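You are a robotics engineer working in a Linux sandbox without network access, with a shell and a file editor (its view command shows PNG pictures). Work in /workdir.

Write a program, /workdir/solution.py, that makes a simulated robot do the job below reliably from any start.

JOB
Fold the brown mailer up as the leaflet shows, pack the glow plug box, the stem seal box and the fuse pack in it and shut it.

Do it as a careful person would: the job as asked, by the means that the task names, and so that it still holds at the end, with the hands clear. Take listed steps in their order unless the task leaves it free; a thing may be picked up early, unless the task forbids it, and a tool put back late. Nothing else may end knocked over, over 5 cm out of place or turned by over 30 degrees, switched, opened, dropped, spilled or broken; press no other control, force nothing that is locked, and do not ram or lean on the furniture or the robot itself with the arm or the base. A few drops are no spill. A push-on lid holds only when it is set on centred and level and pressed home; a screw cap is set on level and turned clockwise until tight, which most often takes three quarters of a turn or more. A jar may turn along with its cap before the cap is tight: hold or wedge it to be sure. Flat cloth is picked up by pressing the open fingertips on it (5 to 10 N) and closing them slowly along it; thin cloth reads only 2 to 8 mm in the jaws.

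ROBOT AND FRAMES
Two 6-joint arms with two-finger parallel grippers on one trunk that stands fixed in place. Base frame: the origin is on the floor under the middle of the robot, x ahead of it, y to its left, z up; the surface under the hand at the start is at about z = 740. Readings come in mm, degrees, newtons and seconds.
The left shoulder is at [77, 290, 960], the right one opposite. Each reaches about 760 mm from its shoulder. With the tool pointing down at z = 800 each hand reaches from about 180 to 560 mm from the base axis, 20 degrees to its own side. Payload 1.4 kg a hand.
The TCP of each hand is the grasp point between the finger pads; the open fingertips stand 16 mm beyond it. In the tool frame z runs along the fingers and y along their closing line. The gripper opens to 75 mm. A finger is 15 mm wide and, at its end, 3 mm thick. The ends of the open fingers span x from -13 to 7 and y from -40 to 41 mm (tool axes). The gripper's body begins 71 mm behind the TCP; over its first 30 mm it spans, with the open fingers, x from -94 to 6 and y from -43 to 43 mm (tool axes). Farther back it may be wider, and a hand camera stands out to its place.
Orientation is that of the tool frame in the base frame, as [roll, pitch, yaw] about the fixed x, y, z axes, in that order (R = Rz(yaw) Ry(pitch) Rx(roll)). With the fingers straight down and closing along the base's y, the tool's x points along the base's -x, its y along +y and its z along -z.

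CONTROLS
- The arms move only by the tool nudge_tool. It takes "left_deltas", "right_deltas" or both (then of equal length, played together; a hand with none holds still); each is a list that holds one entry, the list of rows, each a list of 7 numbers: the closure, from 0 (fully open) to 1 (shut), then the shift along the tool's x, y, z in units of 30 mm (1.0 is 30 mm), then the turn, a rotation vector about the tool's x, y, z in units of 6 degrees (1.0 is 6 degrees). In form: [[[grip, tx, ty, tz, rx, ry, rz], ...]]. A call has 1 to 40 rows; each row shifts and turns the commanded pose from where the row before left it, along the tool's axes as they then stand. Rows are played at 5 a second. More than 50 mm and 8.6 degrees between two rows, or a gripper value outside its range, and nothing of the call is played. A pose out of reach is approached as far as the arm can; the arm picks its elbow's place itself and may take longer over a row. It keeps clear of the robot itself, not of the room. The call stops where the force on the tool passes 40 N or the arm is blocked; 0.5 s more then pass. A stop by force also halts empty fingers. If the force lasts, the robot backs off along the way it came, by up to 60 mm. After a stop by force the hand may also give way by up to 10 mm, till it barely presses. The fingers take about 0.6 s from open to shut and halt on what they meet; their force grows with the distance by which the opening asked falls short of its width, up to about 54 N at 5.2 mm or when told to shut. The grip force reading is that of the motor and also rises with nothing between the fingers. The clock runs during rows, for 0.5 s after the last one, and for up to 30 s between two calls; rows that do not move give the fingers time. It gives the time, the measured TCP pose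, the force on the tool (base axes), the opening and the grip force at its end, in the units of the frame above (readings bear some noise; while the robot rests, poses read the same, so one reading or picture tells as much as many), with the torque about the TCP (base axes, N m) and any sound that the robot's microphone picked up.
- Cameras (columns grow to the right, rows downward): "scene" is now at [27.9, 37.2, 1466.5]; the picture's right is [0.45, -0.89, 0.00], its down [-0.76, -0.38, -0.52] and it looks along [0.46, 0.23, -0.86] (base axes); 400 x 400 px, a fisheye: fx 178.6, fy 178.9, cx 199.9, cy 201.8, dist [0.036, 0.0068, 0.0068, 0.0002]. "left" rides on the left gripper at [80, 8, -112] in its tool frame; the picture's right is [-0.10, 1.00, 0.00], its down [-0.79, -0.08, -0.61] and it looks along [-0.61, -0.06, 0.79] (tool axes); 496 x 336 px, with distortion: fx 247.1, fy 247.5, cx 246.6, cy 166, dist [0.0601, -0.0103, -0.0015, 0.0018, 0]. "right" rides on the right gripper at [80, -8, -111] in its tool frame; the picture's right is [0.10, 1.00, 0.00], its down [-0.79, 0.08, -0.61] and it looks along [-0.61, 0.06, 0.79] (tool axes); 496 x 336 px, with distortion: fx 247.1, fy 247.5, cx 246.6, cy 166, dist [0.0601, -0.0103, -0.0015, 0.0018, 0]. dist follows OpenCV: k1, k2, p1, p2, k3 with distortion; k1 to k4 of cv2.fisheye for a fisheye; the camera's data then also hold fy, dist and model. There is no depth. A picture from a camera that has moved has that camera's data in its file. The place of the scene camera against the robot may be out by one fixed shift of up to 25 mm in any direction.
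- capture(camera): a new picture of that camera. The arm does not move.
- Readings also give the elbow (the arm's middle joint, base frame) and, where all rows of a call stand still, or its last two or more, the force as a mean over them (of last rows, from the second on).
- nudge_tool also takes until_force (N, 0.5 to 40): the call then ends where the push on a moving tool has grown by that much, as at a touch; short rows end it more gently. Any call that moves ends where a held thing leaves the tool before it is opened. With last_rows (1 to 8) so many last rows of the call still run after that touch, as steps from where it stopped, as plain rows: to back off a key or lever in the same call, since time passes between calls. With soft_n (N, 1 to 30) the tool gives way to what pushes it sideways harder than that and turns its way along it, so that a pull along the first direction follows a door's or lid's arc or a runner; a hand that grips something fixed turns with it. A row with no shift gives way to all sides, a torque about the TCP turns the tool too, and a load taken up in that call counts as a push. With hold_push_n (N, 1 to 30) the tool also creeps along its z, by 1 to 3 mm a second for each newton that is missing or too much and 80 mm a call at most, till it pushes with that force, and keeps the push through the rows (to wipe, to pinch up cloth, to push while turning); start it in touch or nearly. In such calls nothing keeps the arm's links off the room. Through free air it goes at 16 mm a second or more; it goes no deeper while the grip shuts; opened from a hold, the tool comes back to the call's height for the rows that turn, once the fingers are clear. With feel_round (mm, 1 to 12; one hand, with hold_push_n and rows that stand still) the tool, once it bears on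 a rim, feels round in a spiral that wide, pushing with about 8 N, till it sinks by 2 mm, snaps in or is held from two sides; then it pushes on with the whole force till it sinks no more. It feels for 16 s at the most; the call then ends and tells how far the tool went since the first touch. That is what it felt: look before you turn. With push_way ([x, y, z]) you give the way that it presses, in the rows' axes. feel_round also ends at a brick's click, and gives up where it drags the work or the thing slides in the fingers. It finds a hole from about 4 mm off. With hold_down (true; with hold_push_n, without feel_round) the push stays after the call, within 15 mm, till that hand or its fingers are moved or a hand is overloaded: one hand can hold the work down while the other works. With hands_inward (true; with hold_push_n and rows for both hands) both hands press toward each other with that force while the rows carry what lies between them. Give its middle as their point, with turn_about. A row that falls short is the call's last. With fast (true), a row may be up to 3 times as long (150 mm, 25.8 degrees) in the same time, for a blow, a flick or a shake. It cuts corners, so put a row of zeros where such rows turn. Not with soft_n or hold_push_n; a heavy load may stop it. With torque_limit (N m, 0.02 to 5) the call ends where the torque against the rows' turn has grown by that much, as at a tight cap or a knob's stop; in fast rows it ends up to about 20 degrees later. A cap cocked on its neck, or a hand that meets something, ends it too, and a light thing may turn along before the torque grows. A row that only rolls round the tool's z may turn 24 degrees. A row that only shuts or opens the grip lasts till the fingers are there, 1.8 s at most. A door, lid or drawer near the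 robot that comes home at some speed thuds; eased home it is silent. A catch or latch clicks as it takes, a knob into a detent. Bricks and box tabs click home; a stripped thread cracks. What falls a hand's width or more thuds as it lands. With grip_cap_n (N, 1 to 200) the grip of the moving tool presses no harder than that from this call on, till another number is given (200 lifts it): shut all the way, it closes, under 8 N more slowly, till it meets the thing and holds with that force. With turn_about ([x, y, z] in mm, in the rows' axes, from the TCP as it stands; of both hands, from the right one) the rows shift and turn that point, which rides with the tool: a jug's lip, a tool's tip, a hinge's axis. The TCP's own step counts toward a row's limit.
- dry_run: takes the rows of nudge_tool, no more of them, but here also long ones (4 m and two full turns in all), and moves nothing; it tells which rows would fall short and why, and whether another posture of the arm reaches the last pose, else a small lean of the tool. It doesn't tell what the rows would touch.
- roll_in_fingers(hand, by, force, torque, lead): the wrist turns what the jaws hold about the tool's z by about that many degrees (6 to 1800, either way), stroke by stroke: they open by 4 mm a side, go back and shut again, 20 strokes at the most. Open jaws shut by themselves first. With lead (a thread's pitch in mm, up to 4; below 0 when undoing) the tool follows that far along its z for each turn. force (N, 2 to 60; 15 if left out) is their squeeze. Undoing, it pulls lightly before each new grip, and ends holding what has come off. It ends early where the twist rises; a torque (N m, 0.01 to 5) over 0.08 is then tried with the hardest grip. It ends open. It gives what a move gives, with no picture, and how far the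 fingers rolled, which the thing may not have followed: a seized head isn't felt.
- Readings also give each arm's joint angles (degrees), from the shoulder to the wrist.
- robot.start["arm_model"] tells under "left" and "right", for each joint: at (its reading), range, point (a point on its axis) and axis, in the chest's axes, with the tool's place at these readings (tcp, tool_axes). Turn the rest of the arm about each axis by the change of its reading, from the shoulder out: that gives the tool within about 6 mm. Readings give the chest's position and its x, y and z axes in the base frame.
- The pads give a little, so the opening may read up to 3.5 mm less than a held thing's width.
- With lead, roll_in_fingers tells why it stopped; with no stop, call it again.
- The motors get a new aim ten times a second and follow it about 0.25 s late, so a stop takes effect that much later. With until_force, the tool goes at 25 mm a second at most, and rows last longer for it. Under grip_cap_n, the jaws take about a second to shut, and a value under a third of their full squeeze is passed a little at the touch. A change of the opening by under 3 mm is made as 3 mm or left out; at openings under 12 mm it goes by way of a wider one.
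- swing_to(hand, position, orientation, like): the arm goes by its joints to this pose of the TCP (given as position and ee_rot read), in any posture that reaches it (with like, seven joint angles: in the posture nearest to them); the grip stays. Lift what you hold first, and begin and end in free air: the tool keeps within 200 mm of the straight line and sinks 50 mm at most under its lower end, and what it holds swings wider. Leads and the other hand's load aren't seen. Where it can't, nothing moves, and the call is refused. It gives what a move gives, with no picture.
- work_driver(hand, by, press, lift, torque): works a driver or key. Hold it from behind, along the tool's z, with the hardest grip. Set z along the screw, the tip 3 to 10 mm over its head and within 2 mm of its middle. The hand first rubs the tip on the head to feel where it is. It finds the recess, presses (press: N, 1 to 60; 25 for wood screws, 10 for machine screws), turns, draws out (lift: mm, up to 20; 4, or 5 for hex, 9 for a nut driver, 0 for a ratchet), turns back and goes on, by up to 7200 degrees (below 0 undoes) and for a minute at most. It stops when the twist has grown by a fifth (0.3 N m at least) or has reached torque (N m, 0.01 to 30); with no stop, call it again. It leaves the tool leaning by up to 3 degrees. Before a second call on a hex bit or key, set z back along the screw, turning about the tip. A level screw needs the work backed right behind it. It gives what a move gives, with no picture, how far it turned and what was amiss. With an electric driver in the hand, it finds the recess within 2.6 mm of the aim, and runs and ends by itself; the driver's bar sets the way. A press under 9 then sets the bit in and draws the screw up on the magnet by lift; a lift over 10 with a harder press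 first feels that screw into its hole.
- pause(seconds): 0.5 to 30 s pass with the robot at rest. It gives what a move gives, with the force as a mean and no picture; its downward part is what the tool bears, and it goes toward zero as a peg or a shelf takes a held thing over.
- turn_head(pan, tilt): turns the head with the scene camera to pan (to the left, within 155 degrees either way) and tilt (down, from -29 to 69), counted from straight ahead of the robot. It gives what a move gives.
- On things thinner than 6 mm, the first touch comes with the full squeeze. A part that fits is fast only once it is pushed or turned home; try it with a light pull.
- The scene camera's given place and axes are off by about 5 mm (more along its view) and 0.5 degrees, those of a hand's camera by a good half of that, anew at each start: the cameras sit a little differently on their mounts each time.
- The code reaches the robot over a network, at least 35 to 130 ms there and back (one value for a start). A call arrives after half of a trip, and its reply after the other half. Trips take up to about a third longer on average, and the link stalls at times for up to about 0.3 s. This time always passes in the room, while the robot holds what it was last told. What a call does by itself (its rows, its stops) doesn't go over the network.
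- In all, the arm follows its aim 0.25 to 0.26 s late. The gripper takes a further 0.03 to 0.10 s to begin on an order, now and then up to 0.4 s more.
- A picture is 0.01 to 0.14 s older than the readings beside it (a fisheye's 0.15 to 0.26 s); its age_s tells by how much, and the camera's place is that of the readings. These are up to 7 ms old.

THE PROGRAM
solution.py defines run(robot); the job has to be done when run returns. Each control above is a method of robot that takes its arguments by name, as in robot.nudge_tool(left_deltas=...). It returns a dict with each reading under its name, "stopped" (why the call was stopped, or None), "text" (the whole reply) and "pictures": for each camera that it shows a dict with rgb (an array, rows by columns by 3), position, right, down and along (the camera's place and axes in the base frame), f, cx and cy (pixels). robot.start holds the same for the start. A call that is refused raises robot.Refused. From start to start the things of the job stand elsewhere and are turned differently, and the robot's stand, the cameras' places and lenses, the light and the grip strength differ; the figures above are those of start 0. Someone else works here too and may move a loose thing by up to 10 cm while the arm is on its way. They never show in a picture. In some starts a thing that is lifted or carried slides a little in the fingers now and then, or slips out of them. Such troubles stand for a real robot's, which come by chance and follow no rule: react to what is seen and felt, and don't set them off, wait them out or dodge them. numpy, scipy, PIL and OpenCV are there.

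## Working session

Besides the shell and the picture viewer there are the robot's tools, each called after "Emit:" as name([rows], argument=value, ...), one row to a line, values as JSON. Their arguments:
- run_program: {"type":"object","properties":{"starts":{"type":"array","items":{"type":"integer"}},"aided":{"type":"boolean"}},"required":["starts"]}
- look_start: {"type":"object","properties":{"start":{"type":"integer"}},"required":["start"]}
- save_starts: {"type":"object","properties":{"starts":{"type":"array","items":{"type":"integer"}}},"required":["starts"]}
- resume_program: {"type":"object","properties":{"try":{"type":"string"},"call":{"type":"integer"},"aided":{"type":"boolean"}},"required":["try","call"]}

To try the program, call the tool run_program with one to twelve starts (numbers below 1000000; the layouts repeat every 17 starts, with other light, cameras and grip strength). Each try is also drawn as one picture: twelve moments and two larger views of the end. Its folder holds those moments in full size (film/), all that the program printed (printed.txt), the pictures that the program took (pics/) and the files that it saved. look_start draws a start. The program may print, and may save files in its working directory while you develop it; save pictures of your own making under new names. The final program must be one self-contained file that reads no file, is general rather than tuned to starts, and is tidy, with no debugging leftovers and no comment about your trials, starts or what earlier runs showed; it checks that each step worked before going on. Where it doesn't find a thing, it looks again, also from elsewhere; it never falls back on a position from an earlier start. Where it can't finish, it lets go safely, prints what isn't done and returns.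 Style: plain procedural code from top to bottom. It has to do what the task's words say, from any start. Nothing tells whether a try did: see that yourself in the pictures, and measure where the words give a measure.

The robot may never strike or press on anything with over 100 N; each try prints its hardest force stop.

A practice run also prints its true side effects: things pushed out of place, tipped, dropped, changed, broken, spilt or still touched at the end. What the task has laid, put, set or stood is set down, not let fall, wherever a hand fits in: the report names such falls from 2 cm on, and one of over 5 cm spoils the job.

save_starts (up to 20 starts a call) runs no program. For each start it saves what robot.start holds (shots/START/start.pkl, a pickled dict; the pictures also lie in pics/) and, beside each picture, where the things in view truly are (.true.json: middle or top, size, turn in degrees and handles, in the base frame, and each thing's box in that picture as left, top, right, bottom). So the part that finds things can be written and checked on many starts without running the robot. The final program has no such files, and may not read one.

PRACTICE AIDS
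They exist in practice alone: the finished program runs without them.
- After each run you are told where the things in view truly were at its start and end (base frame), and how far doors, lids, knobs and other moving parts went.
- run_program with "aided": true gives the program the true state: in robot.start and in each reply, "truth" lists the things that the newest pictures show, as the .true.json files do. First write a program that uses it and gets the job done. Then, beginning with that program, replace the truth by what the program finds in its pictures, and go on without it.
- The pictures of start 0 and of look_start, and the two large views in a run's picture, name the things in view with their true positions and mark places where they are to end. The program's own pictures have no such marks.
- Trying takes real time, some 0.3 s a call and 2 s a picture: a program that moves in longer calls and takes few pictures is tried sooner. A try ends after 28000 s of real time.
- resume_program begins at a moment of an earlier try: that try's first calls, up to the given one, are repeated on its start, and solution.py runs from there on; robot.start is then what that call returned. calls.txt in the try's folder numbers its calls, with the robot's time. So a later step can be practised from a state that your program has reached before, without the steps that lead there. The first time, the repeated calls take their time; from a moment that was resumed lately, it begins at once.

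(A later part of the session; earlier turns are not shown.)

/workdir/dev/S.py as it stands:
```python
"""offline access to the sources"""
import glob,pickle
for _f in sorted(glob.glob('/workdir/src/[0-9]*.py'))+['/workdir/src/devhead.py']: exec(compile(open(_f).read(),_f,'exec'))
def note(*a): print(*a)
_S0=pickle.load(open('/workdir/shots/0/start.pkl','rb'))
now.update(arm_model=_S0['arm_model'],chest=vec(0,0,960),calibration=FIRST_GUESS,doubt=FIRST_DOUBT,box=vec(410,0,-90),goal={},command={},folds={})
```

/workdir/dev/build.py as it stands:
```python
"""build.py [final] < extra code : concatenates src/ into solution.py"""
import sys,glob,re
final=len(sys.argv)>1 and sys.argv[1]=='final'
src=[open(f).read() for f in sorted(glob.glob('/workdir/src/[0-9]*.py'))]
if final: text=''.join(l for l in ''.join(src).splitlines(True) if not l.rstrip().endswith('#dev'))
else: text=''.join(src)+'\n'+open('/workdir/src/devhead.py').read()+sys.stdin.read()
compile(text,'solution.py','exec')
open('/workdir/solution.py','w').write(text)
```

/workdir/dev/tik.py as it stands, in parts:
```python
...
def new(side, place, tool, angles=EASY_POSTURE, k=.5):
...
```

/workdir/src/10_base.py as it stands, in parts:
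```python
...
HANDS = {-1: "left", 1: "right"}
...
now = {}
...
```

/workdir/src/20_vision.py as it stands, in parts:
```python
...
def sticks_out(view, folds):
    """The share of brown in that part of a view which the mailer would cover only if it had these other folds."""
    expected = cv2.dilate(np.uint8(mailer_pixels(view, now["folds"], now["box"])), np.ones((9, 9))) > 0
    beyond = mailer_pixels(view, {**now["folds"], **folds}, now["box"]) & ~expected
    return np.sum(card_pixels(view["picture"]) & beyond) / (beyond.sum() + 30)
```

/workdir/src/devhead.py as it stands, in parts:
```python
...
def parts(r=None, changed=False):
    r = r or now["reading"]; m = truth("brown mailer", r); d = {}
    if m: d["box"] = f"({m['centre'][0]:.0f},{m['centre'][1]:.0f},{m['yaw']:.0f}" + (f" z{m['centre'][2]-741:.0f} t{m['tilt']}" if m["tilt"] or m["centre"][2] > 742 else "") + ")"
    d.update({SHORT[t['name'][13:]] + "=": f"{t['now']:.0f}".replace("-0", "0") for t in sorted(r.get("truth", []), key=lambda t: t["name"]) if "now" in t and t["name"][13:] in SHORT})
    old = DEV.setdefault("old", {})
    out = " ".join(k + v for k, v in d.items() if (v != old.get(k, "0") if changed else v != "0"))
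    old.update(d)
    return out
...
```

View /workdir/tmp/ends2.png

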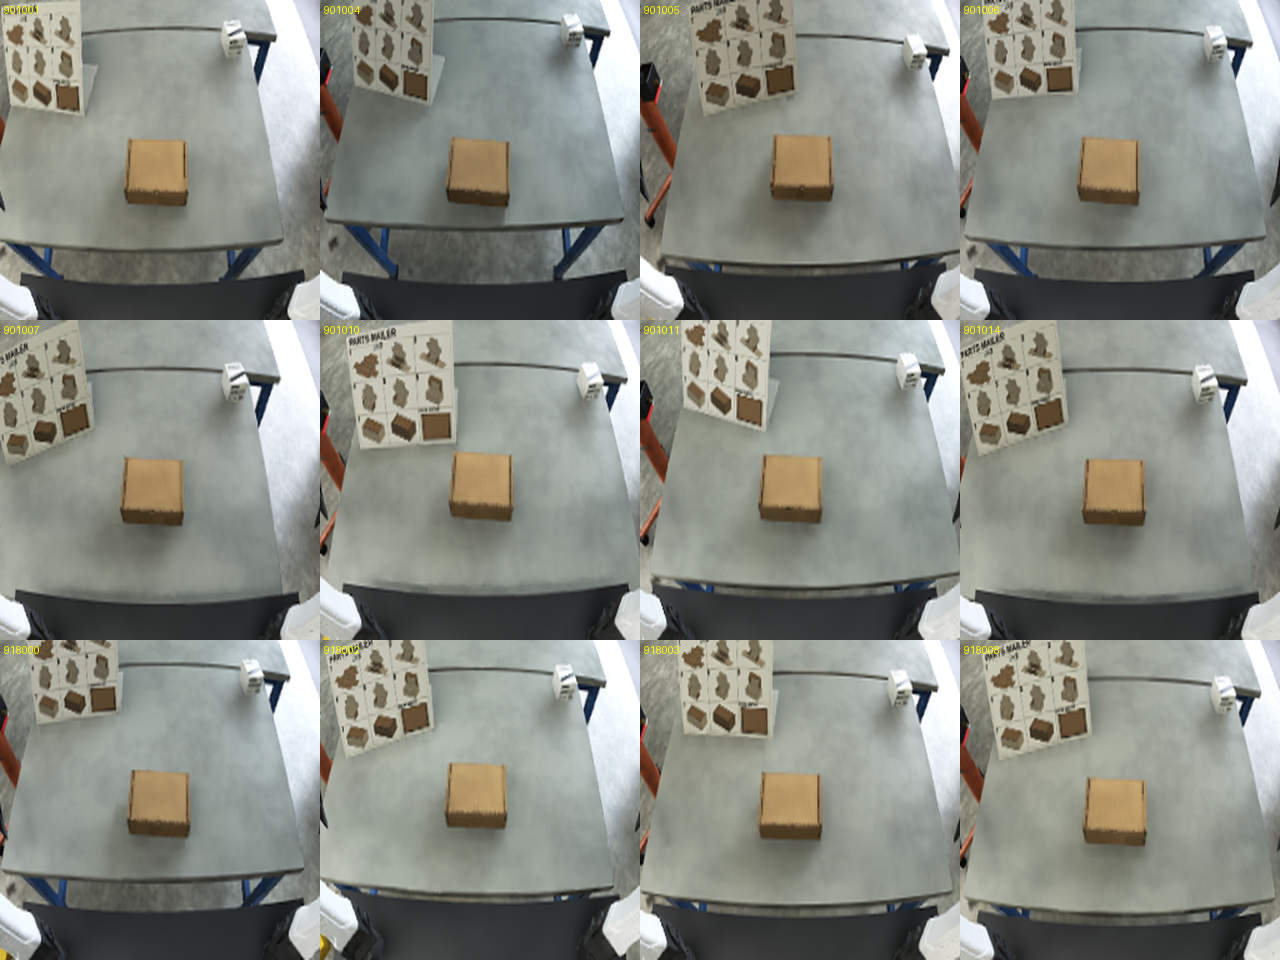

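View /workdir/tmp/ends.png

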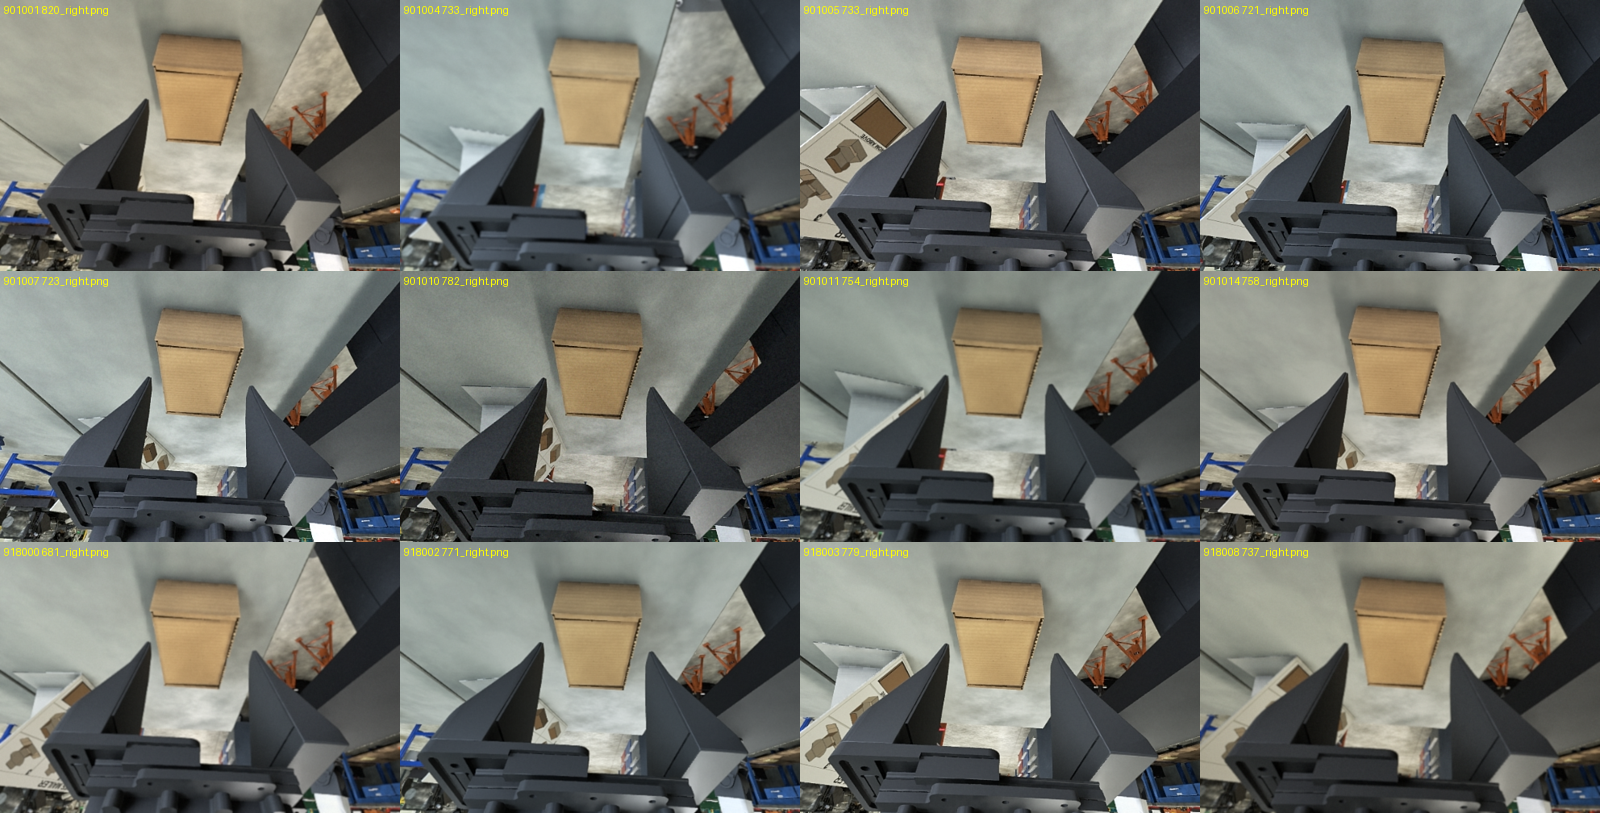

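Emit:
run_program(starts=[935009,935012,935013,935015,935016], aided=false)

```text
start 935009: the program ran to its end; ended at 1419 s after 763 calls; force stops 0; side effects: none; picture: runs/083_start935009/film.png
truly, at the start (base frame, mm): brown mailer middle [471.0, -20.0, 741.0], turned 29.0 degrees; glow plug box middle [562.0, 383.0, 748.0], turned 3.0 degrees; brown mailer inside top [469.0, -17.0, 743.0], turned 29.0 degrees; stem seal box middle [360.0, -342.0, 748.0], turned -126.0 degrees; fuse pack middle [682.0, -259.0, 748.0], turned 10.0 degrees; brown mailer left lid wing middle [273.0, 93.0, 741.0], turned to 0.0 degrees (shut 90.0, open 0.0); brown mailer left back ear middle [313.0, 3.0, 741.0], turned to 0.0 degrees (shut 90.0, open 0.0); brown mailer lid middle [378.0, 150.0, 741.0], turned to -0.0 degrees (shut 90.0, open 0.0); brown mailer back wall middle [424.0, 66.0, 741.0], turned to -0.0 degrees (shut 90.0, open 0.0); brown mailer left inner wall middle [279.0, -125.0, 741.0], turned to 0.0 degrees (shut 90.0, open 0.0); brown mailer left wall top middle [313.0, -106.0, 741.0], turned to 0.0 degrees (shut 90.0, open 0.0); brown mailer tuck flap middle [333.0, 232.0, 741.0], turned to -0.0 degrees (shut 90.0, open 0.0); brown mailer left outer wall middle [348.0, -87.0, 741.0], turned to -0.0 degrees (shut 90.0, open 0.0); brown mailer left front ear middle [405.0, -166.0, 741.0], turned to -0.0 degrees (shut 90.0, open 0.0); brown mailer right lid wing middle [482.0, 208.0, 741.0], turned to 0.0 degrees (shut 90.0, open 0.0); brown mailer right back ear middle [537.0, 126.0, 741.0], turned to 0.0 degrees (shut 90.0, open 0.0)
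truly, at the end (base frame, mm): brown mailer middle [428.0, 11.0, 741.0], turned -91.0 degrees; glow plug box middle [432.0, 4.0, 768.0], turned -92.0 degrees; stem seal box middle [428.0, 36.0, 751.0], turned 179.0 degrees; fuse pack middle [426.0, -26.0, 751.0], turned -1.0 degrees; brown mailer left wall top middle [429.0, 112.0, 814.0], turned to 91.1 degrees (shut 90.0, open 0.0)
truly, parts that move: brown mailer left lid wing turns from 90 (shut) to 0 (open) degrees: 0 at the start, -3.1 to 172 on the way, 100.6 at the end; brown mailer left back ear turns from 90 (shut) to 0 (open) degrees: 0 at the start, -0.6 to 168.4 on the way, 89.6 at the end; brown mailer lid turns from 90 (shut) to 0 (open) degrees: -0 at the start, -2.6 to 91.5 on the way, 91.5 at the end; brown mailer back wall turns from 90 (shut) to 0 (open) degrees: -0 at the start, -0.1 to 133.6 on the way, 90.7 at the end; brown mailer left inner wall turns from 90 (shut) to 0 (open) degrees: 0 at the start, 0 to 111.5 on the way, 88.3 at the end; brown mailer left wall top turns from 90 (shut) to 0 (open) degrees: 0 at the start, -0.1 to 99.6 on the way, 91.1 at the end; brown mailer tuck flap turns from 90 (shut) to 0 (open) degrees: -0 at the start, -0 to 114.2 on the way, 88.1 at the end; brown mailer left outer wall turns from 90 (shut) to 0 (open) degrees: -0 at the start, -1.2 to 90.3 on the way, 89.6 at the end
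The mailer is folded, packed and shut.

start 935012: the program ran to its end; ended at 1382 s after 692 calls; force stops 0; side effects: none; picture: runs/083_start935012/film.png
truly, at the start (base frame, mm): brown mailer middle [419.0, 242.0, 741.0], turned -123.0 degrees; glow plug box middle [305.0, 460.0, 748.0], turned -52.0 degrees; brown mailer inside top [422.0, 240.0, 743.0], turned -123.0 degrees; stem seal box middle [427.0, -347.0, 748.0], turned 145.0 degrees; fuse pack middle [437.0, -41.0, 748.0], turned 5.0 degrees; brown mailer front wall middle [337.0, 296.0, 741.0], turned to 0.0 degrees (shut 90.0, open 0.0); brown mailer left front ear middle [408.0, 402.0, 741.0], turned to -0.0 degrees (shut 90.0, open 0.0); brown mailer right front ear middle [268.0, 188.0, 741.0], turned to -0.0 degrees (shut 90.0, open 0.0); brown mailer left outer wall middle [495.0, 360.0, 741.0], turned to 0.0 degrees (shut 90.0, open 0.0); brown mailer right outer wall middle [343.0, 125.0, 741.0], turned to 0.0 degrees (shut 90.0, open 0.0); brown mailer back wall middle [501.0, 189.0, 741.0], turned to -0.0 degrees (shut 90.0, open 0.0); brown mailer left wall top middle [517.0, 393.0, 741.0], turned to 0.0 degrees (shut 90.0, open 0.0); brown mailer left back ear middle [570.0, 296.0, 741.0], turned to 0.0 degrees (shut 90.0, open 0.0); brown mailer right wall top middle [321.0, 92.0, 741.0], turned to 0.0 degrees (shut 90.0, open 0.0); brown mailer left inner wall middle [539.0, 426.0, 741.0], turned to 0.0 degrees (shut 90.0, open 0.0); brown mailer right back ear middle [430.0, 83.0, 741.0], turned to 0.0 degrees (shut 90.0, open 0.0)
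truly, at the end (base frame, mm): brown mailer middle [419.0, 8.0, 741.0], turned -92.0 degrees; glow plug box middle [420.0, -2.0, 768.0], turned -93.0 degrees; stem seal box middle [416.0, 36.0, 751.0], turned 179.0 degrees; fuse pack middle [417.0, -28.0, 751.0], turned -1.0 degrees
truly, parts that move: brown mailer front wall turns from 90 (shut) to 0 (open) degrees: 0 at the start, -0.2 to 124.8 on the way, 89.4 at the end; brown mailer left front ear turns from 90 (shut) to 0 (open) degrees: -0 at the start, -0 to 165.9 on the way, 89.6 at the end; brown mailer right front ear turns from 90 (shut) to 0 (open) degrees: -0 at the start, -3.8 to 165.4 on the way, 89.6 at the end; brown mailer left outer wall turns from 90 (shut) to 0 (open) degrees: 0 at the start, -0.8 to 90.3 on the way, 89.6 at the end; brown mailer right outer wall turns from 90 (shut) to 0 (open) degrees: 0 at the start, 0 to 90.4 on the way, 89.6 at the end; brown mailer back wall turns from 90 (shut) to 0 (open) degrees: -0 at the start, -0.1 to 134 on the way, 90.7 at the end; brown mailer left wall top turns from 90 (shut) to 0 (open) degrees: 0 at the start, -0.1 to 99.3 on the way, 91.3 at the end; brown mailer left back ear turns from 90 (shut) to 0 (open) degrees: 0 at the start, -1.4 to 165.6 on the way, 89.6 at the end
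The mailer is folded, packed and shut.

start 935013: the program ran to its end; ended at 1279 s after 666 calls; force stops 0; side effects: none; picture: runs/083_start935013/film.png
truly, at the start (base frame, mm): brown mailer middle [358.0, -139.0, 741.0], turned -117.0 degrees; glow plug box middle [262.0, 333.0, 748.0], turned 137.0 degrees; brown mailer inside top [361.0, -141.0, 743.0], turned -117.0 degrees; stem seal box middle [291.0, -458.0, 748.0], turned -82.0 degrees; fuse pack middle [513.0, -485.0, 748.0], turned -118.0 degrees; brown mailer left front ear middle [329.0, 18.0, 741.0], turned to -0.0 degrees (shut 90.0, open 0.0); brown mailer front wall middle [271.0, -95.0, 741.0], turned to 0.0 degrees (shut 90.0, open 0.0); brown mailer left outer wall middle [421.0, -14.0, 741.0], turned to 0.0 degrees (shut 90.0, open 0.0); brown mailer left wall top middle [439.0, 22.0, 741.0], turned to 0.0 degrees (shut 90.0, open 0.0); brown mailer right wall top middle [277.0, -300.0, 741.0], turned to 0.0 degrees (shut 90.0, open 0.0); brown mailer right outer wall middle [295.0, -264.0, 741.0], turned to 0.0 degrees (shut 90.0, open 0.0); brown mailer right inner wall middle [259.0, -335.0, 741.0], turned to 0.0 degrees (shut 90.0, open 0.0); brown mailer right back ear middle [387.0, -297.0, 741.0], turned to 0.0 degrees (shut 90.0, open 0.0); brown mailer left inner wall middle [456.0, 57.0, 741.0], turned to 0.0 degrees (shut 90.0, open 0.0); brown mailer right front ear middle [214.0, -210.0, 741.0], turned to -0.0 degrees (shut 90.0, open 0.0); brown mailer right lid wing middle [478.0, -333.0, 741.0], turned to 0.0 degrees (shut 90.0, open 0.0)
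truly, at the end (base frame, mm): brown mailer middle [422.0, 8.0, 741.0], turned -93.0 degrees; glow plug box middle [423.0, -1.0, 768.0], turned 86.0 degrees; stem seal box middle [420.0, 36.0, 751.0], turned -2.0 degrees; fuse pack middle [420.0, -26.0, 751.0], turned 178.0 degrees
truly, parts that move: brown mailer left front ear turns from 90 (shut) to 0 (open) degrees: -0 at the start, -0 to 165.5 on the way, 89.5 at the end; brown mailer front wall turns from 90 (shut) to 0 (open) degrees: 0 at the start, -0.2 to 125.1 on the way, 89.3 at the end; brown mailer left outer wall turns from 90 (shut) to 0 (open) degrees: 0 at the start, -1.2 to 90.3 on the way, 89.6 at the end; brown mailer left wall top turns from 90 (shut) to 0 (open) degrees: 0 at the start, -0.1 to 99.7 on the way, 91.2 at the end; brown mailer right wall top turns from 90 (shut) to 0 (open) degrees: 0 at the start, -0.1 to 99.4 on the way, 88.9 at the end; brown mailer right outer wall turns from 90 (shut) to 0 (open) degrees: 0 at the start, 0 to 90.4 on the way, 89.6 at the end; brown mailer right inner wall turns from 90 (shut) to 0 (open) degrees: 0 at the start, 0 to 111.7 on the way, 90.5 at the end; brown mailer right back ear turns from 90 (shut) to 0 (open) degrees: 0 at the start, 0 to 172 on the way, 89.6 at the end
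The mailer is folded, packed and shut.

start 935015: the program ran to its end; ended at 1287 s after 697 calls; force stops 0; side effects: none; picture: runs/083_start935015/film.png
truly, at the start (base frame, mm): brown mailer middle [337.0, 103.0, 741.0], turned -85.0 degrees; glow plug box middle [438.0, 470.0, 748.0], turned -118.0 degrees; brown mailer inside top [341.0, 103.0, 743.0], turned -85.0 degrees; stem seal box middle [356.0, -239.0, 748.0], turned -144.0 degrees; fuse pack middle [495.0, -126.0, 748.0], turned -36.0 degrees; brown mailer right front ear middle [252.0, -32.0, 741.0], turned to -0.0 degrees (shut 90.0, open 0.0); brown mailer front wall middle [240.0, 95.0, 741.0], turned to 0.0 degrees (shut 90.0, open 0.0); brown mailer right wall top middle [352.0, -76.0, 741.0], turned to 0.0 degrees (shut 90.0, open 0.0); brown mailer left front ear middle [230.0, 222.0, 741.0], turned to -0.0 degrees (shut 90.0, open 0.0); brown mailer left outer wall middle [326.0, 242.0, 741.0], turned to 0.0 degrees (shut 90.0, open 0.0); brown mailer right outer wall middle [349.0, -37.0, 741.0], turned to -0.0 degrees (shut 90.0, open 0.0); brown mailer right inner wall middle [356.0, -116.0, 741.0], turned to 0.0 degrees (shut 90.0, open 0.0); brown mailer left wall top middle [322.0, 282.0, 741.0], turned to 0.0 degrees (shut 90.0, open 0.0); brown mailer back wall middle [435.0, 111.0, 741.0], turned to -0.0 degrees (shut 90.0, open 0.0); brown mailer left back ear middle [423.0, 238.0, 741.0], turned to 0.0 degrees (shut 90.0, open 0.0); brown mailer left inner wall middle [319.0, 321.0, 741.0], turned to 0.0 degrees (shut 90.0, open 0.0)
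truly, at the end (base frame, mm): brown mailer middle [420.0, 6.0, 741.0], turned -91.0 degrees; glow plug box middle [421.0, 0.0, 768.0], turned 88.0 degrees; stem seal box middle [420.0, 32.0, 751.0], turned 180.0 degrees; fuse pack middle [419.0, -32.0, 751.0], turned -1.0 degrees
truly, parts that move: brown mailer right front ear turns from 90 (shut) to 0 (open) degrees: -0 at the start, -4.8 to 165.7 on the way, 89.5 at the end; brown mailer front wall turns from 90 (shut) to 0 (open) degrees: 0 at the start, -0.1 to 125.6 on the way, 89.4 at the end; brown mailer right wall top turns from 90 (shut) to 0 (open) degrees: 0 at the start, 0 to 95.1 on the way, 89.8 at the end; brown mailer left front ear turns from 90 (shut) to 0 (open) degrees: -0 at the start, -0 to 164.6 on the way, 89.5 at the end; brown mailer left outer wall turns from 90 (shut) to 0 (open) degrees: 0 at the start, -1 to 90.3 on the way, 89.6 at the end; brown mailer right outer wall turns from 90 (shut) to 0 (open) degrees: -0 at the start, -0 to 90.4 on the way, 89.6 at the end; brown mailer right inner wall turns from 90 (shut) to 0 (open) degrees: 0 at the start, 0 to 112.2 on the way, 89.7 at the end; brown mailer left wall top turns from 90 (shut) to 0 (open) degrees: 0 at the start, -0.1 to 99.3 on the way, 91.4 at the end
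The mailer is folded, packed and shut.

start 935016: the program ran to its end; ended at 769 s after 375 calls; force stops 0; side effects: none; picture: runs/083_start935016/film.png
truly, at the start (base frame, mm): brown mailer middle [353.0, 68.0, 741.0], turned -115.0 degrees; glow plug box middle [404.0, 443.0, 748.0], turned -127.0 degrees; brown mailer inside top [356.0, 66.0, 743.0], turned -115.0 degrees; stem seal box middle [391.0, -429.0, 748.0], turned -172.0 degrees; fuse pack middle [419.0, -292.0, 748.0], turned 106.0 degrees; brown mailer front wall middle [265.0, 110.0, 741.0], turned to 0.0 degrees (shut 90.0, open 0.0); brown mailer left front ear middle [320.0, 225.0, 741.0], turned to -0.0 degrees (shut 90.0, open 0.0); brown mailer left outer wall middle [413.0, 194.0, 741.0], turned to 0.0 degrees (shut 90.0, open 0.0); brown mailer back wall middle [441.0, 25.0, 741.0], turned to -0.0 degrees (shut 90.0, open 0.0); brown mailer right front ear middle [211.0, -6.0, 741.0], turned to -0.0 degrees (shut 90.0, open 0.0); brown mailer left wall top middle [430.0, 230.0, 741.0], turned to 0.0 degrees (shut 90.0, open 0.0); brown mailer right outer wall middle [293.0, -59.0, 741.0], turned to 0.0 degrees (shut 90.0, open 0.0); brown mailer left back ear middle [495.0, 141.0, 741.0], turned to 0.0 degrees (shut 90.0, open 0.0); brown mailer left inner wall middle [447.0, 266.0, 741.0], turned to 0.0 degrees (shut 90.0, open 0.0); brown mailer right wall top middle [275.0, -95.0, 741.0], turned to 0.0 degrees (shut 90.0, open 0.0); brown mailer right back ear middle [385.0, -89.0, 741.0], turned to 0.0 degrees (shut 90.0, open 0.0)
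truly, at the end (base frame, mm): brown mailer middle [417.0, 9.0, 741.0], turned -94.0 degrees; glow plug box middle [404.0, 443.0, 748.0], turned -127.0 degrees; brown mailer inside top [421.0, 9.0, 743.0], turned -94.0 degrees; stem seal box middle [391.0, -429.0, 748.0], turned -172.0 degrees; fuse pack middle [527.0, -382.0, 748.0], turned 179.0 degrees; brown mailer left inner wall middle [431.0, 228.0, 742.0], turned to 0.1 degrees (shut 90.0, open 0.0)
truly, parts that move: brown mailer front wall turns from 90 (shut) to 0 (open) degrees: 0 at the start, -0.1 to 123.6 on the way, 90 at the end; brown mailer left front ear turns from 90 (shut) to 0 (open) degrees: -0 at the start, -0 to 166 on the way, 88.3 at the end; brown mailer left outer wall turns from 90 (shut) to 0 (open) degrees: 0 at the start, -1.6 to 3.6 on the way, 0 at the end; brown mailer back wall turns from 90 (shut) to 0 (open) degrees: -0 at the start, -0.1 to 133.7 on the way, 89.6 at the end; brown mailer right front ear turns from 90 (shut) to 0 (open) degrees: -0 at the start, -4 to 165.3 on the way, 89.6 at the end; brown mailer left wall top turns from 90 (shut) to 0 (open) degrees: 0 at the start, -0.1 to 1.3 on the way, 0.1 at the end; brown mailer right outer wall turns from 90 (shut) to 0 (open) degrees: 0 at the start, 0 to 90.4 on the way, 89.6 at the end; brown mailer left back ear turns from 90 (shut) to 0 (open) degrees: 0 at the start, -0.2 to 163 on the way, 67.2 at the end
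Stopped: the left side is not between the fingers. Not done: lock the left side, pack the cartons, fold the flaps of the lid, shut the lid.
```

```bash
cd /workdir && sed -n '/^def lock_left_side/,/^def keep_in_place/p' src/50_sides.py; grep -n "^def " src/50_sides.py; ls runs/083_start935016/pics/*.png | tail -14 | xargs -n1 basename | tr '\n' ' '; tail -48 runs/083_start935016/calls.txt | tr '\n' ';' | sed 's/ s nudge_tool//g'
```

```text
def lock_left_side():
    start_side(-1, FAR_PLACE, 58, 22)
    if not any(roll_side(-1) for _ in range(3)):
        raise GiveUp("the left side could not be rolled in")
    straddle_side(-1)
    seat_tabs(-1, lambda: release_front(1))


def keep_in_place():
8:def front_grip(side, angle, along, lean, clear=0.0):
15:def view_from_side(side):
21:def view_from_above(side, along):
29:def look_closely(doubts):
34:def release_front(side):
41:def hold_front(side, place, along=70, lean=28):
60:def ear_pusher(side, wall, angle, wall_angle):
72:def fold_ear(side, wall):
91:def side_tool(side, lean):
97:def inner_wall_point(side, outer, curl, depth=44):
103:def scoop_side(side):
113:def raise_side(side):
123:def start_side(side, *hold):
140:def ear_clamp(side, back, height=0.0, push=(0, 0, 0), roll=0.0):
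147:def clamp_ears(side):
166:def cupped(side, curl, height):
175:def roll_side(side):
197:def straddle_side(side):
211:def pinch_under_palm(side, depth, opening, squeeze=200):
223:def find_slots(side, depths):
231:def seat_tabs(side, release_walls):
246:def fold_ears():
257:def release_ears():
262:def lock_right_side():
282:def lock_left_side():
290:def keep_in_place():
273_left.png 279_scene.png 284_scene.png 292_right.png 295_scene.png 303_right.png 310_scene.png 315_scene.png 325_right.png 332_scene.png 337_scene.png 384_scene.png 389_scene.png 399_left.png 328 664.0;329 665.2;330 666.8;331 668.3;332 672.3;333 673.2;334 675.0;335 676.3;336 677.3;337 679.0;338 680.2;339 682.0;340 683.5;341 685.1;342 687.8;343 687.9 s capture;344 692.9;345 696.3;346 698.2;347 700.0;348 700.0 s capture;349 703.0;350 704.8;351 706.4;352 707.8;353 715.6;354 716.8;355 718.1;356 721.0;357 726.0;358 726.0 s capture;359 730.8;360 733.6;361 735.9;362 741.5;363 743.9;364 746.2;365 748.4;366 750.5;367 752.1;368 753.6;369 755.3;370 756.6;371 759.4;372 761.0;373 762.5;374 763.9;375 768.6;
```

```bash
cd /workdir && python3 - <<'E'
from PIL import Image, ImageDraw
import glob
fs=sorted(glob.glob('runs/083_start935016/pics/*.png'))[-9:]
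sheet=Image.new('RGB',(420*3,285*3))
for i,f in enumerate(fs):
    im=Image.open(f).convert('RGB')
    if 'scene' in f: im=im.crop((110,140,290,262))
    im=im.resize((420,285),Image.LANCZOS);ImageDraw.Draw(im).text((2,2),f.split('/')[-1],fill='yellow')
    sheet.paste(im,(420*(i%3),285*(i//3)))
sheet.save('tmp/s.png')
E
```

```text
(no output)
```

View /workdir/tmp/s.png

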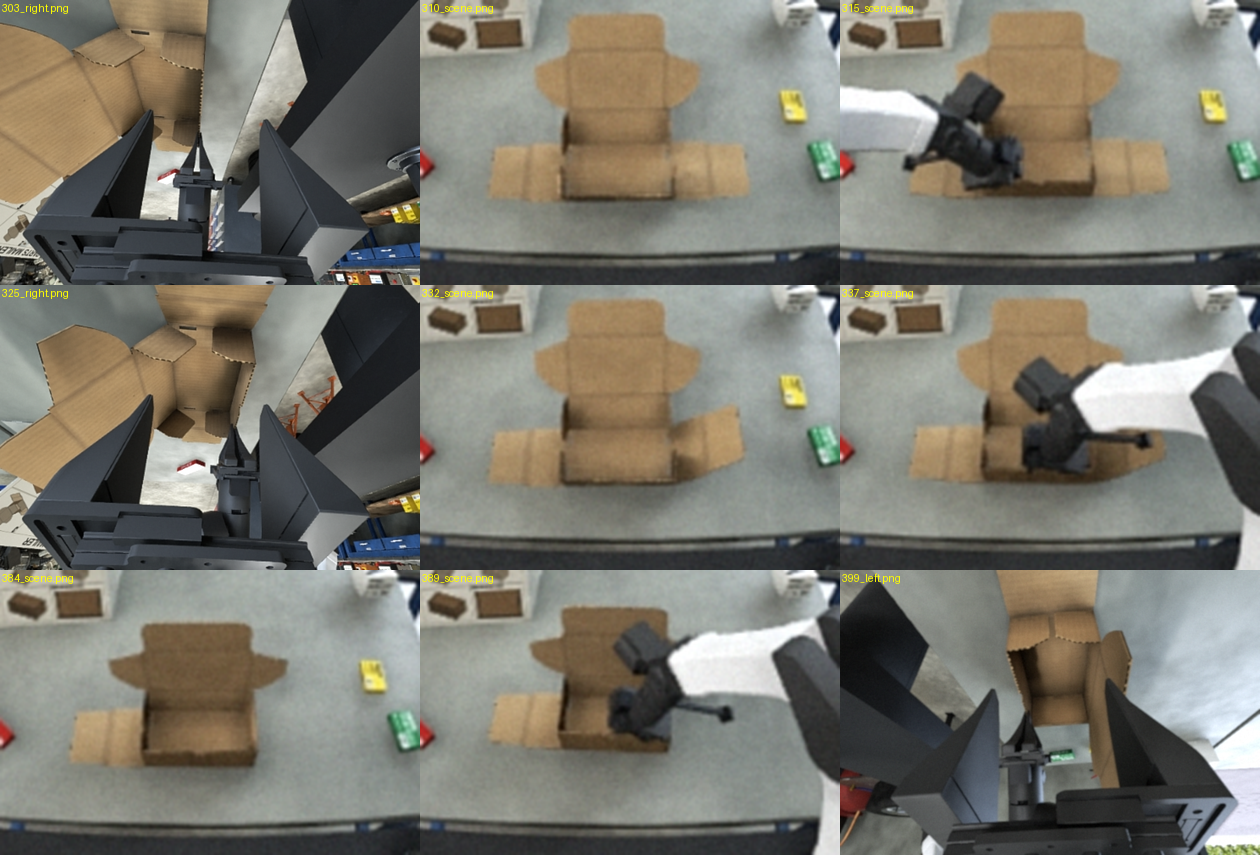

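```bash
cd /workdir && sed -n '8,58p;91,138p' src/50_sides.py
```

```text
def front_grip(side, angle, along, lean, clear=0.0):
    """Fingertip place and tool axes for pinching the front wall's top edge on one side of its middle."""
    axes, shift = panel_frames({"front": angle})["front"]
    tool = aim(axes @ (-side * sin(lean), cos(lean), 0), -side * X)
    return axes @ (side * along, -114, 1.5) + shift - clear * tool[:, 2], tool


def view_from_side(side):
    """A picture of the mailer from a hand that stands beside it."""
    travel({side: pose((side * 235, 0, 130), leaning(side, 8, -side * X + 0.15 * -Y), 75)})
    return take_view(side)


def view_from_above(side, along):
    """A picture of the mailer from a hand high over one of its sides; the hand is parked again after it."""
    travel({side: pose((side * 170, along, 200), leaning(side, 20, -side * X), 75)})
    view = take_view(side)
    travel({side: parked(side)})
    return view


def look_closely(doubts):
    """Measure the mailer's place, and the folds in doubts, from the head and from both sides."""
    measure([locate({})] + [view_from_side(side) for side in HANDS], doubts, (8, 8, 3), (18, 12, 8, 5, 4, 3))


def release_front(side):
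    move({side: backed_off(side, 0, 46)}, rest=3)
    move({side: backed_off(side, 50)}, step=15)
    withdraw(side, (side * 60, 0, 60))
    now["folds"]["front"] = 88 if ("inner", 1) in now["folds"] else FRONT_AT_REST


def hold_front(side, place, along=70, lean=28):
    """Pinch the front wall, set it upright and slide the mailer to a place. That grip holds the whole mailer."""
    for off in (0, -12, 10):
        angle = now["folds"]["front"] + off
        tip, tool = front_grip(side, angle, along, lean, 45)
        travel({side: pose(tip + vec(side * 80, 0, 70), tool, 50)})
        move({side: [pose(tip, tool, 50), pose(*front_grip(side, angle, along, lean), 50)]}, step=12, rest=1)
        set_jaws(side, 0, 4)
        if has_card(side):
            now["box"], now["folds"]["front"] = place.copy(), 88
            move({side: pose(*front_grip(side, 90, along, lean), 0)}, step=8, turn=3, rest=2)
            measure([take_view(0)], {"back": 5}, (6, 6, 2), (12, 8, 5, 4, 3))
            return
        note("RETRY hold")  #dev
        release_front(side)
        locate({"back": 5})
    raise GiveUp("the front wall could not be held")

def side_tool(side, lean):
    """Tool axes that shut across a side wall, lean out to that side, and keep clear of the lid."""
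    axes = rot(-side * lean * -Y) @ rot(22 * X)
    return aim(axes @ -Z, axes @ Y)


def inner_wall_point(side, outer, curl, depth=44):
    """A point on the outside of the inner side wall, when the side is raised and curled so far."""
    return on_panel(("inner", side), (side * (183 + depth), -8, 0),
                    {("outer", side): outer, ("top", side): curl / 2, ("inner", side): curl / 2})


def scoop_side(side):
    """Tilt the mailer by the held front wall and get a finger under the side that hangs free."""
    low, held = side_tool(side, 58), now["goal"][-side]
    tilted = held[0] + 15 * Z, rot(box_frame()[1] @ (-5 * side * Y)) @ held[1], *held[2:]
    travel({side: pose((side * 290, -8, 90), low, 0)})
    move({side: pose((side * 275, -8, 16), low, 0), -side: tilted}, step=20, rest=2)
    move({side: pose((side * 225, -8, 16), low, 0)}, step=12)
    move({side: pose(inner_wall_point(side, 15, 10), low, 0), -side: held}, step=8)


def raise_side(side):
    """Bend a side up to the ears, so that it stays half raised."""
    path = [pose(inner_wall_point(side, outer, 10), side_tool(side, lean), 0)
            for outer, lean in [(30, 58), (45, 56), (60, 54), (75, 52), (90, 52)]]
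    move({side: path + path[-2::-1]}, step=10)
    now["folds"]["outer", side] = 40
    move({side: shifted(side, (side * 50, 0, 0))}, step=20)
    withdraw(side, (side * 20, 0, 70))


def start_side(side, *hold):
    """Get a side off the table and half raised. The other hand is left holding the front wall."""
    for _ in range(4):
        hold_front(-side, *hold)
        scoop_side(side)
        raise_side(side)
        flat = sticks_out(view_from_above(side, 0), {("outer", side): 0})
        note("flat", flat)  #dev
        if flat < 0.5 and has_card(-side):
            return
        note("RETRY scoop")  #dev
        release_front(-side)
        now["folds"]["outer", side] = 0 if flat >= 0.5 else 40
        locate({"back": 10})
    raise GiveUp(f"the {HANDS[side]} side could not be raised")
```

```bash
cd /workdir && grep -h "^flat" runs/0[6-8]*/log.txt | awk '{printf "%.2f\n",$2}' | sort | uniq -c | tr '\n' ';'; echo; grep -l "RETRY scoop" runs/0[5-8]*/log.txt; grep -n "def mailer_pixels" -A8 src/20_vision.py; grep -n "def take_view" -A11 src/20_vision.py; grep -h -A1 "scoop_side" runs/076_*/log.txt | grep "scoop_side l" | grep -v "r\[" | head -0; for r in runs/076_* runs/079_* runs/080_*; do awk '/MARK first side/{f=1} f&&/scoop_side/{print}' $r/log.txt | sed -n 2p | cut -c1-150; done
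```

```text
     79 0.00;
331:def mailer_pixels(view, folds, box):
332-    """The pixels that the mailer covers in a view if it lies and is folded so."""
333-    camera, covered = true_camera(view, now["calibration"]), np.zeros(view["picture"]["rgb"].shape[:2], np.uint8)
334-    pixels = project(view["picture"], camera, on_panels(panel_frames(folds, box, TABLE), RIM_PANEL, RIM_POINT))
335-    for number in range(len(PANELS)):
336-        cv2.fillPoly(covered, [np.int32(pixels[RIM_PANEL == number] * 16)], 1, shift=4)
337-    return covered > 0
338-
339-
121:def take_view(side):
122-    """A picture from a hand's camera or, with side 0, from the head's."""
123-    name = HANDS.get(side, "scene")
124-    reply = now["robot"].capture(camera=name)
125-    picture = reply["pictures"][name]
126-    view = {"side": side, "picture": picture, "camera": given_camera(picture), "edges": card_edges(picture)}
127-    if side:
128-        view["tcp"], view["tool"], view["angles"] = read_pose(side, now["reading"])
129-    keep_view(view, reply)  #dev
130-    return view
131-
132-
883 scoop_side l[-228.  -12.   13.] e[-3. -4. -3.] F[ 2. -1.  3.] o0  box(412,4,-94 z12 t4) Li=1 Lo=3 Lt=1
813 scoop_side l[-226.  -13.   13.] e[-1. -5. -3.] F[ 2. -2.  3.] o0  box(411,11,-93 z14 t4) Li=2 Lo=5 Lt=3
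860 scoop_side l[-226.  -11.   14.] e[-1. -3. -2.] F[ 2. -2.  2.] o0  box(413,4,-93 z13 t4) Li=2 Lo=4 Lt=2
838 scoop_side l[-228.  -10.   14.] e[-3. -2. -2.] F[ 3. -1.  2.] o0  box(412,3,-94 z12 t4) Li=1 Lo=2 Lt=1
800 scoop_side l[-227.  -12.   12.] e[-2. -4. -4.] F[ 4. -1.  3.] o0  box(411,4,-94 z13 t4) Li=1 Lo=3 Lt=1
850 scoop_side l[-228.  -13.   13.] e[-3. -5. -3.] F[1. 0. 2.] o0  box(414,5,-94 z13 t3) Li=1 Lo=3 Lt=1
944 scoop_side l[-225.  -11.   14.] e[-0. -3. -2.] F[ 3. -1.  2.] o0  box(401,5,-93 z15 t4) Li=2 Lo=3 Lt=2
720 scoop_side l[-227.  -12.   14.] e[-2. -4. -2.] F[ 3. -1.  3.] o0  box(412,2,-94 z13 t3) Li=1 Lo=3 Lt=2
792 scoop_side l[-226.  -11.   14.] e[-1. -3. -2.] F[ 3. -1.  3.] o0  box(412,1,-94 z12 t4) Li=1 Lo=3 Lt=1
839 scoop_side l[-227.  -12.   12.] e[-2. -4. -4.] F[ 3. -0.  2.] o0  box(412,3,-94 z11 t3) Lo=3 Lt=2
976 scoop_side l[-227.  -12.   14.] e[-2. -4. -2.] F[ 3. -2.  2.] o0  box(413,3,-94 z14 t3) Li=1 Lo=3 Lt=1
896 scoop_side l[-226.  -10.   13.] e[-1. -2. -3.] F[ 3. -2.  2.] o0  box(409,5,-94 z12 t3) Li=2 Lo=4 Lt=2
969 scoop_side l[-227.  -11.   13.] e[-2. -3. -3.] F[ 3. -2.  3.] o0  box(411,2,-94 z12 t4) Li=1 Lo=3 Lt=2
1152 scoop_side l[-227.  -11.   13.] e[-2. -3. -3.] F[ 5. -2.  3.] o0  box(409,-4,-94 z10 t3) Li=1 Lo=3 Lt=1
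```

```bash
cd /workdir && cat > dev/peek.py <<'E'
def run(robot):
    now["reading"] = robot.start
    for cam in ("left", "scene"):
        r = robot.capture(camera=cam); print(cam, parts(r))
    print({k: r[k] for k in r if k.startswith(("left_", "right_")) and "joint" not in k and "elbow" not in k})
E
python3 dev/build.py < dev/peek.py
```

```text
(no output)
```

Emit:
resume_program(try="083_start935016", call=351, aided=true)

```text
start 935016: the program ran to its end; ended at 707 s after 2 calls; force stops 0; side effects: parts mailer front is still touched; picture: runs/084_start935016/film.png
truly, at the start (base frame, mm): brown mailer middle [353.0, 68.0, 741.0], turned -115.0 degrees; glow plug box middle [404.0, 443.0, 748.0], turned -127.0 degrees; brown mailer inside top [356.0, 66.0, 743.0], turned -115.0 degrees; stem seal box middle [391.0, -429.0, 748.0], turned -172.0 degrees; fuse pack middle [419.0, -292.0, 748.0], turned 106.0 degrees; brown mailer front wall middle [265.0, 110.0, 741.0], turned to 0.0 degrees (shut 90.0, open 0.0); brown mailer left front ear middle [320.0, 225.0, 741.0], turned to -0.0 degrees (shut 90.0, open 0.0); brown mailer left outer wall middle [413.0, 194.0, 741.0], turned to 0.0 degrees (shut 90.0, open 0.0); brown mailer back wall middle [441.0, 25.0, 741.0], turned to -0.0 degrees (shut 90.0, open 0.0); brown mailer right front ear middle [211.0, -6.0, 741.0], turned to -0.0 degrees (shut 90.0, open 0.0); brown mailer left wall top middle [430.0, 230.0, 741.0], turned to 0.0 degrees (shut 90.0, open 0.0); brown mailer right outer wall middle [293.0, -59.0, 741.0], turned to 0.0 degrees (shut 90.0, open 0.0); brown mailer left back ear middle [495.0, 141.0, 741.0], turned to 0.0 degrees (shut 90.0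, open 0.0); brown mailer left inner wall middle [447.0, 266.0, 741.0], turned to 0.0 degrees (shut 90.0, open 0.0); brown mailer right wall top middle [275.0, -95.0, 741.0], turned to 0.0 degrees (shut 90.0, open 0.0); brown mailer right back ear middle [385.0, -89.0, 741.0], turned to 0.0 degrees (shut 90.0, open 0.0)
truly, at the end (base frame, mm): brown mailer middle [413.0, 3.0, 745.0], turned -94.0 degrees; glow plug box middle [404.0, 443.0, 748.0], turned -127.0 degrees; brown mailer inside top [417.0, 3.0, 747.0], turned -94.0 degrees; brown mailer left inner wall middle [427.0, 222.0, 749.0], turned to 0.2 degrees (shut 90.0, open 0.0); brown mailer left wall top middle [425.0, 183.0, 748.0], turned to 0.1 degrees (shut 90.0, open 0.0); brown mailer right wall top middle [407.0, -98.0, 817.0], turned to 90.7 degrees (shut 90.0, open 0.0); brown mailer front wall middle [352.0, 7.0, 783.0], turned to 89.4 degrees (shut 90.0, open 0.0); brown mailer right outer wall middle [406.0, -101.0, 780.0], turned to 89.6 degrees (shut 90.0, open 0.0); brown mailer left outer wall middle [422.0, 143.0, 747.0], turned to 0.1 degrees (shut 90.0, open 0.0); brown mailer back wall middle [475.0, -1.0, 781.0], turned to 89.5 degrees (shut 90.0, open 0.0); brown mailer right lid wing middle [470.0, -122.0, 875.0], turned to -1.2 degrees (shut 90.0, open 0.0); brown mailer left front ear middle [386.0, 106.0, 783.0], turned to 88.0 degrees (shut 90.0, open 0.0); brown mailer lid middle [478.0, -3.0, 877.0], turned to -0.2 degrees (shut 90.0, open 0.0); brown mailer left back ear middle [454.0, 102.0, 782.0], turned to 85.5 degrees (shut 90.0, open 0.0); brown mailer left lid wing middle [486.0, 116.0, 879.0], turned to -1.3 degrees (shut 90.0, open 0.0); brown mailer tuck flap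 middle [480.0, -5.0, 970.0], turned to -0.0 degrees (shut 90.0, open 0.0)
truly, parts that move: brown mailer front wall turns from 90 (shut) to 0 (open) degrees: 0 at the start, -0.1 to 123.6 on the way, 89.4 at the end; brown mailer left front ear turns from 90 (shut) to 0 (open) degrees: -0 at the start, -0 to 166 on the way, 88 at the end; brown mailer left outer wall turns from 90 (shut) to 0 (open) degrees: 0 at the start, -1.6 to 3.6 on the way, 0.1 at the end; brown mailer back wall turns from 90 (shut) to 0 (open) degrees: -0 at the start, -0.1 to 133.7 on the way, 89.5 at the end; brown mailer right front ear turns from 90 (shut) to 0 (open) degrees: -0 at the start, -4 to 165.3 on the way, 89.5 at the end; brown mailer left wall top turns from 90 (shut) to 0 (open) degrees: 0 at the start, -0.1 to 1.3 on the way, 0.1 at the end; brown mailer right outer wall turns from 90 (shut) to 0 (open) degrees: 0 at the start, 0 to 90.4 on the way, 89.6 at the end; brown mailer left back ear turns from 90 (shut) to 0 (open) degrees: 0 at the start, -0.2 to 163 on the way, 85.5 at the end
left box(413,3,-94 z4 t1) B=90 F=89 Rbe=90 Rfe=90 Ri=89 Rw=-1 Ro=90 Rt=91
scene box(413,3,-94 z4 t1) B=90 F=89 Lbe=86 Lfe=88 Lw=-1 Rw=-1
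{}
```

```bash
cd /workdir && python3 dev/build.py final; ls runs/084*/pics; cat runs/084*/printed.txt | cut -c1-700
```

```text
400_left.json
400_left.png
401_scene.json
401_scene.png
left box(413,3,-94 z4 t1) B=90 F=89 Rbe=90 Rfe=90 Ri=89 Rw=-1 Ro=90 Rt=91
scene box(413,3,-94 z4 t1) B=90 F=89 Lbe=86 Lfe=88 Lw=-1 Rw=-1
{}
```

```bash
cd /workdir && cat > dev/tflat.py <<'E'
from S import *
from collections import defaultdict
R=defaultdict(list)
for d in sorted(glob.glob('/workdir/runs/07[69]_*')+glob.glob('/workdir/runs/080_*')):
    for f in sorted(glob.glob(d+'/view*.pkl')):
        v=pickle.load(open(f,'rb'))
        if v['side'] or not v['truth']: continue
        fo=v['now']['folds']
        if fo.get('front',0)<60 or 'tuck' in fo: continue
        T={t['name'][13:]:t['now'] for t in v['truth'] if 'now' in t}
        for side in HANDS:
            a=T.get(HANDS[side]+' outer wall')
            if a is None or a>70 or ('inner',side) in fo: continue
            if side<0 and ('inner',1) not in fo: continue
            if side>0 and ('back ear',1) not in fo and not any(k[0].endswith('ear') for k in fo if not isinstance(k,str)): continue
            now.update({k:v['now'][k] for k in('box','calibration')});now['folds']={**fo,('outer',side):40}
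            R[side,'flat' if a<5 else 'up'].append((round(a),round(sticks_out(v,{('outer',side):0}),2)))
for k,v in R.items(): print(k,len(v),'angles',min(v)[0],max(v)[0],'share',np.percentile([x[1] for x in v],[0,10,25,50,90,100]).round(2).tolist())
E
cd dev && python3 tflat.py; cd ..; grep -n "sticks_out\|view_from_above" src/*.py | cut -c1-170
```

```text
(1, 'flat') 127 angles 0 1 share [0.0, 0.0, 0.12, 0.27, 0.44, 0.53]
(1, 'up') 28 angles 37 40 share [0.0, 0.0, 0.0, 0.0, 0.0, 0.0]
(-1, 'flat') 29 angles 0 1 share [0.08, 0.12, 0.26, 0.35, 0.48, 0.5]
src/20_vision.py:378:def sticks_out(view, folds):
src/40_walls.py:159:    if sticks_out(locate({"back": 5}), {"front": 25}) > 0.6:
src/50_sides.py:21:def view_from_above(side, along):
src/50_sides.py:85:        if sticks_out(view_from_above(side, seen_from), {(wall + " ear", side): 15}) < 0.5:
src/50_sides.py:129:        flat = sticks_out(view_from_above(side, 0), {("outer", side): 0})
src/70_lid.py:159:    view = view_from_above(1, 0)
src/70_lid.py:160:    note("open", [round(sticks_out(view, {"lid": lid, "tuck": 56}), 2) for lid in (25, 54)])  #dev
src/70_lid.py:161:    return max(sticks_out(view, {"lid": lid, "tuck": 56}) for lid in (25, 54)) < 0.3
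```

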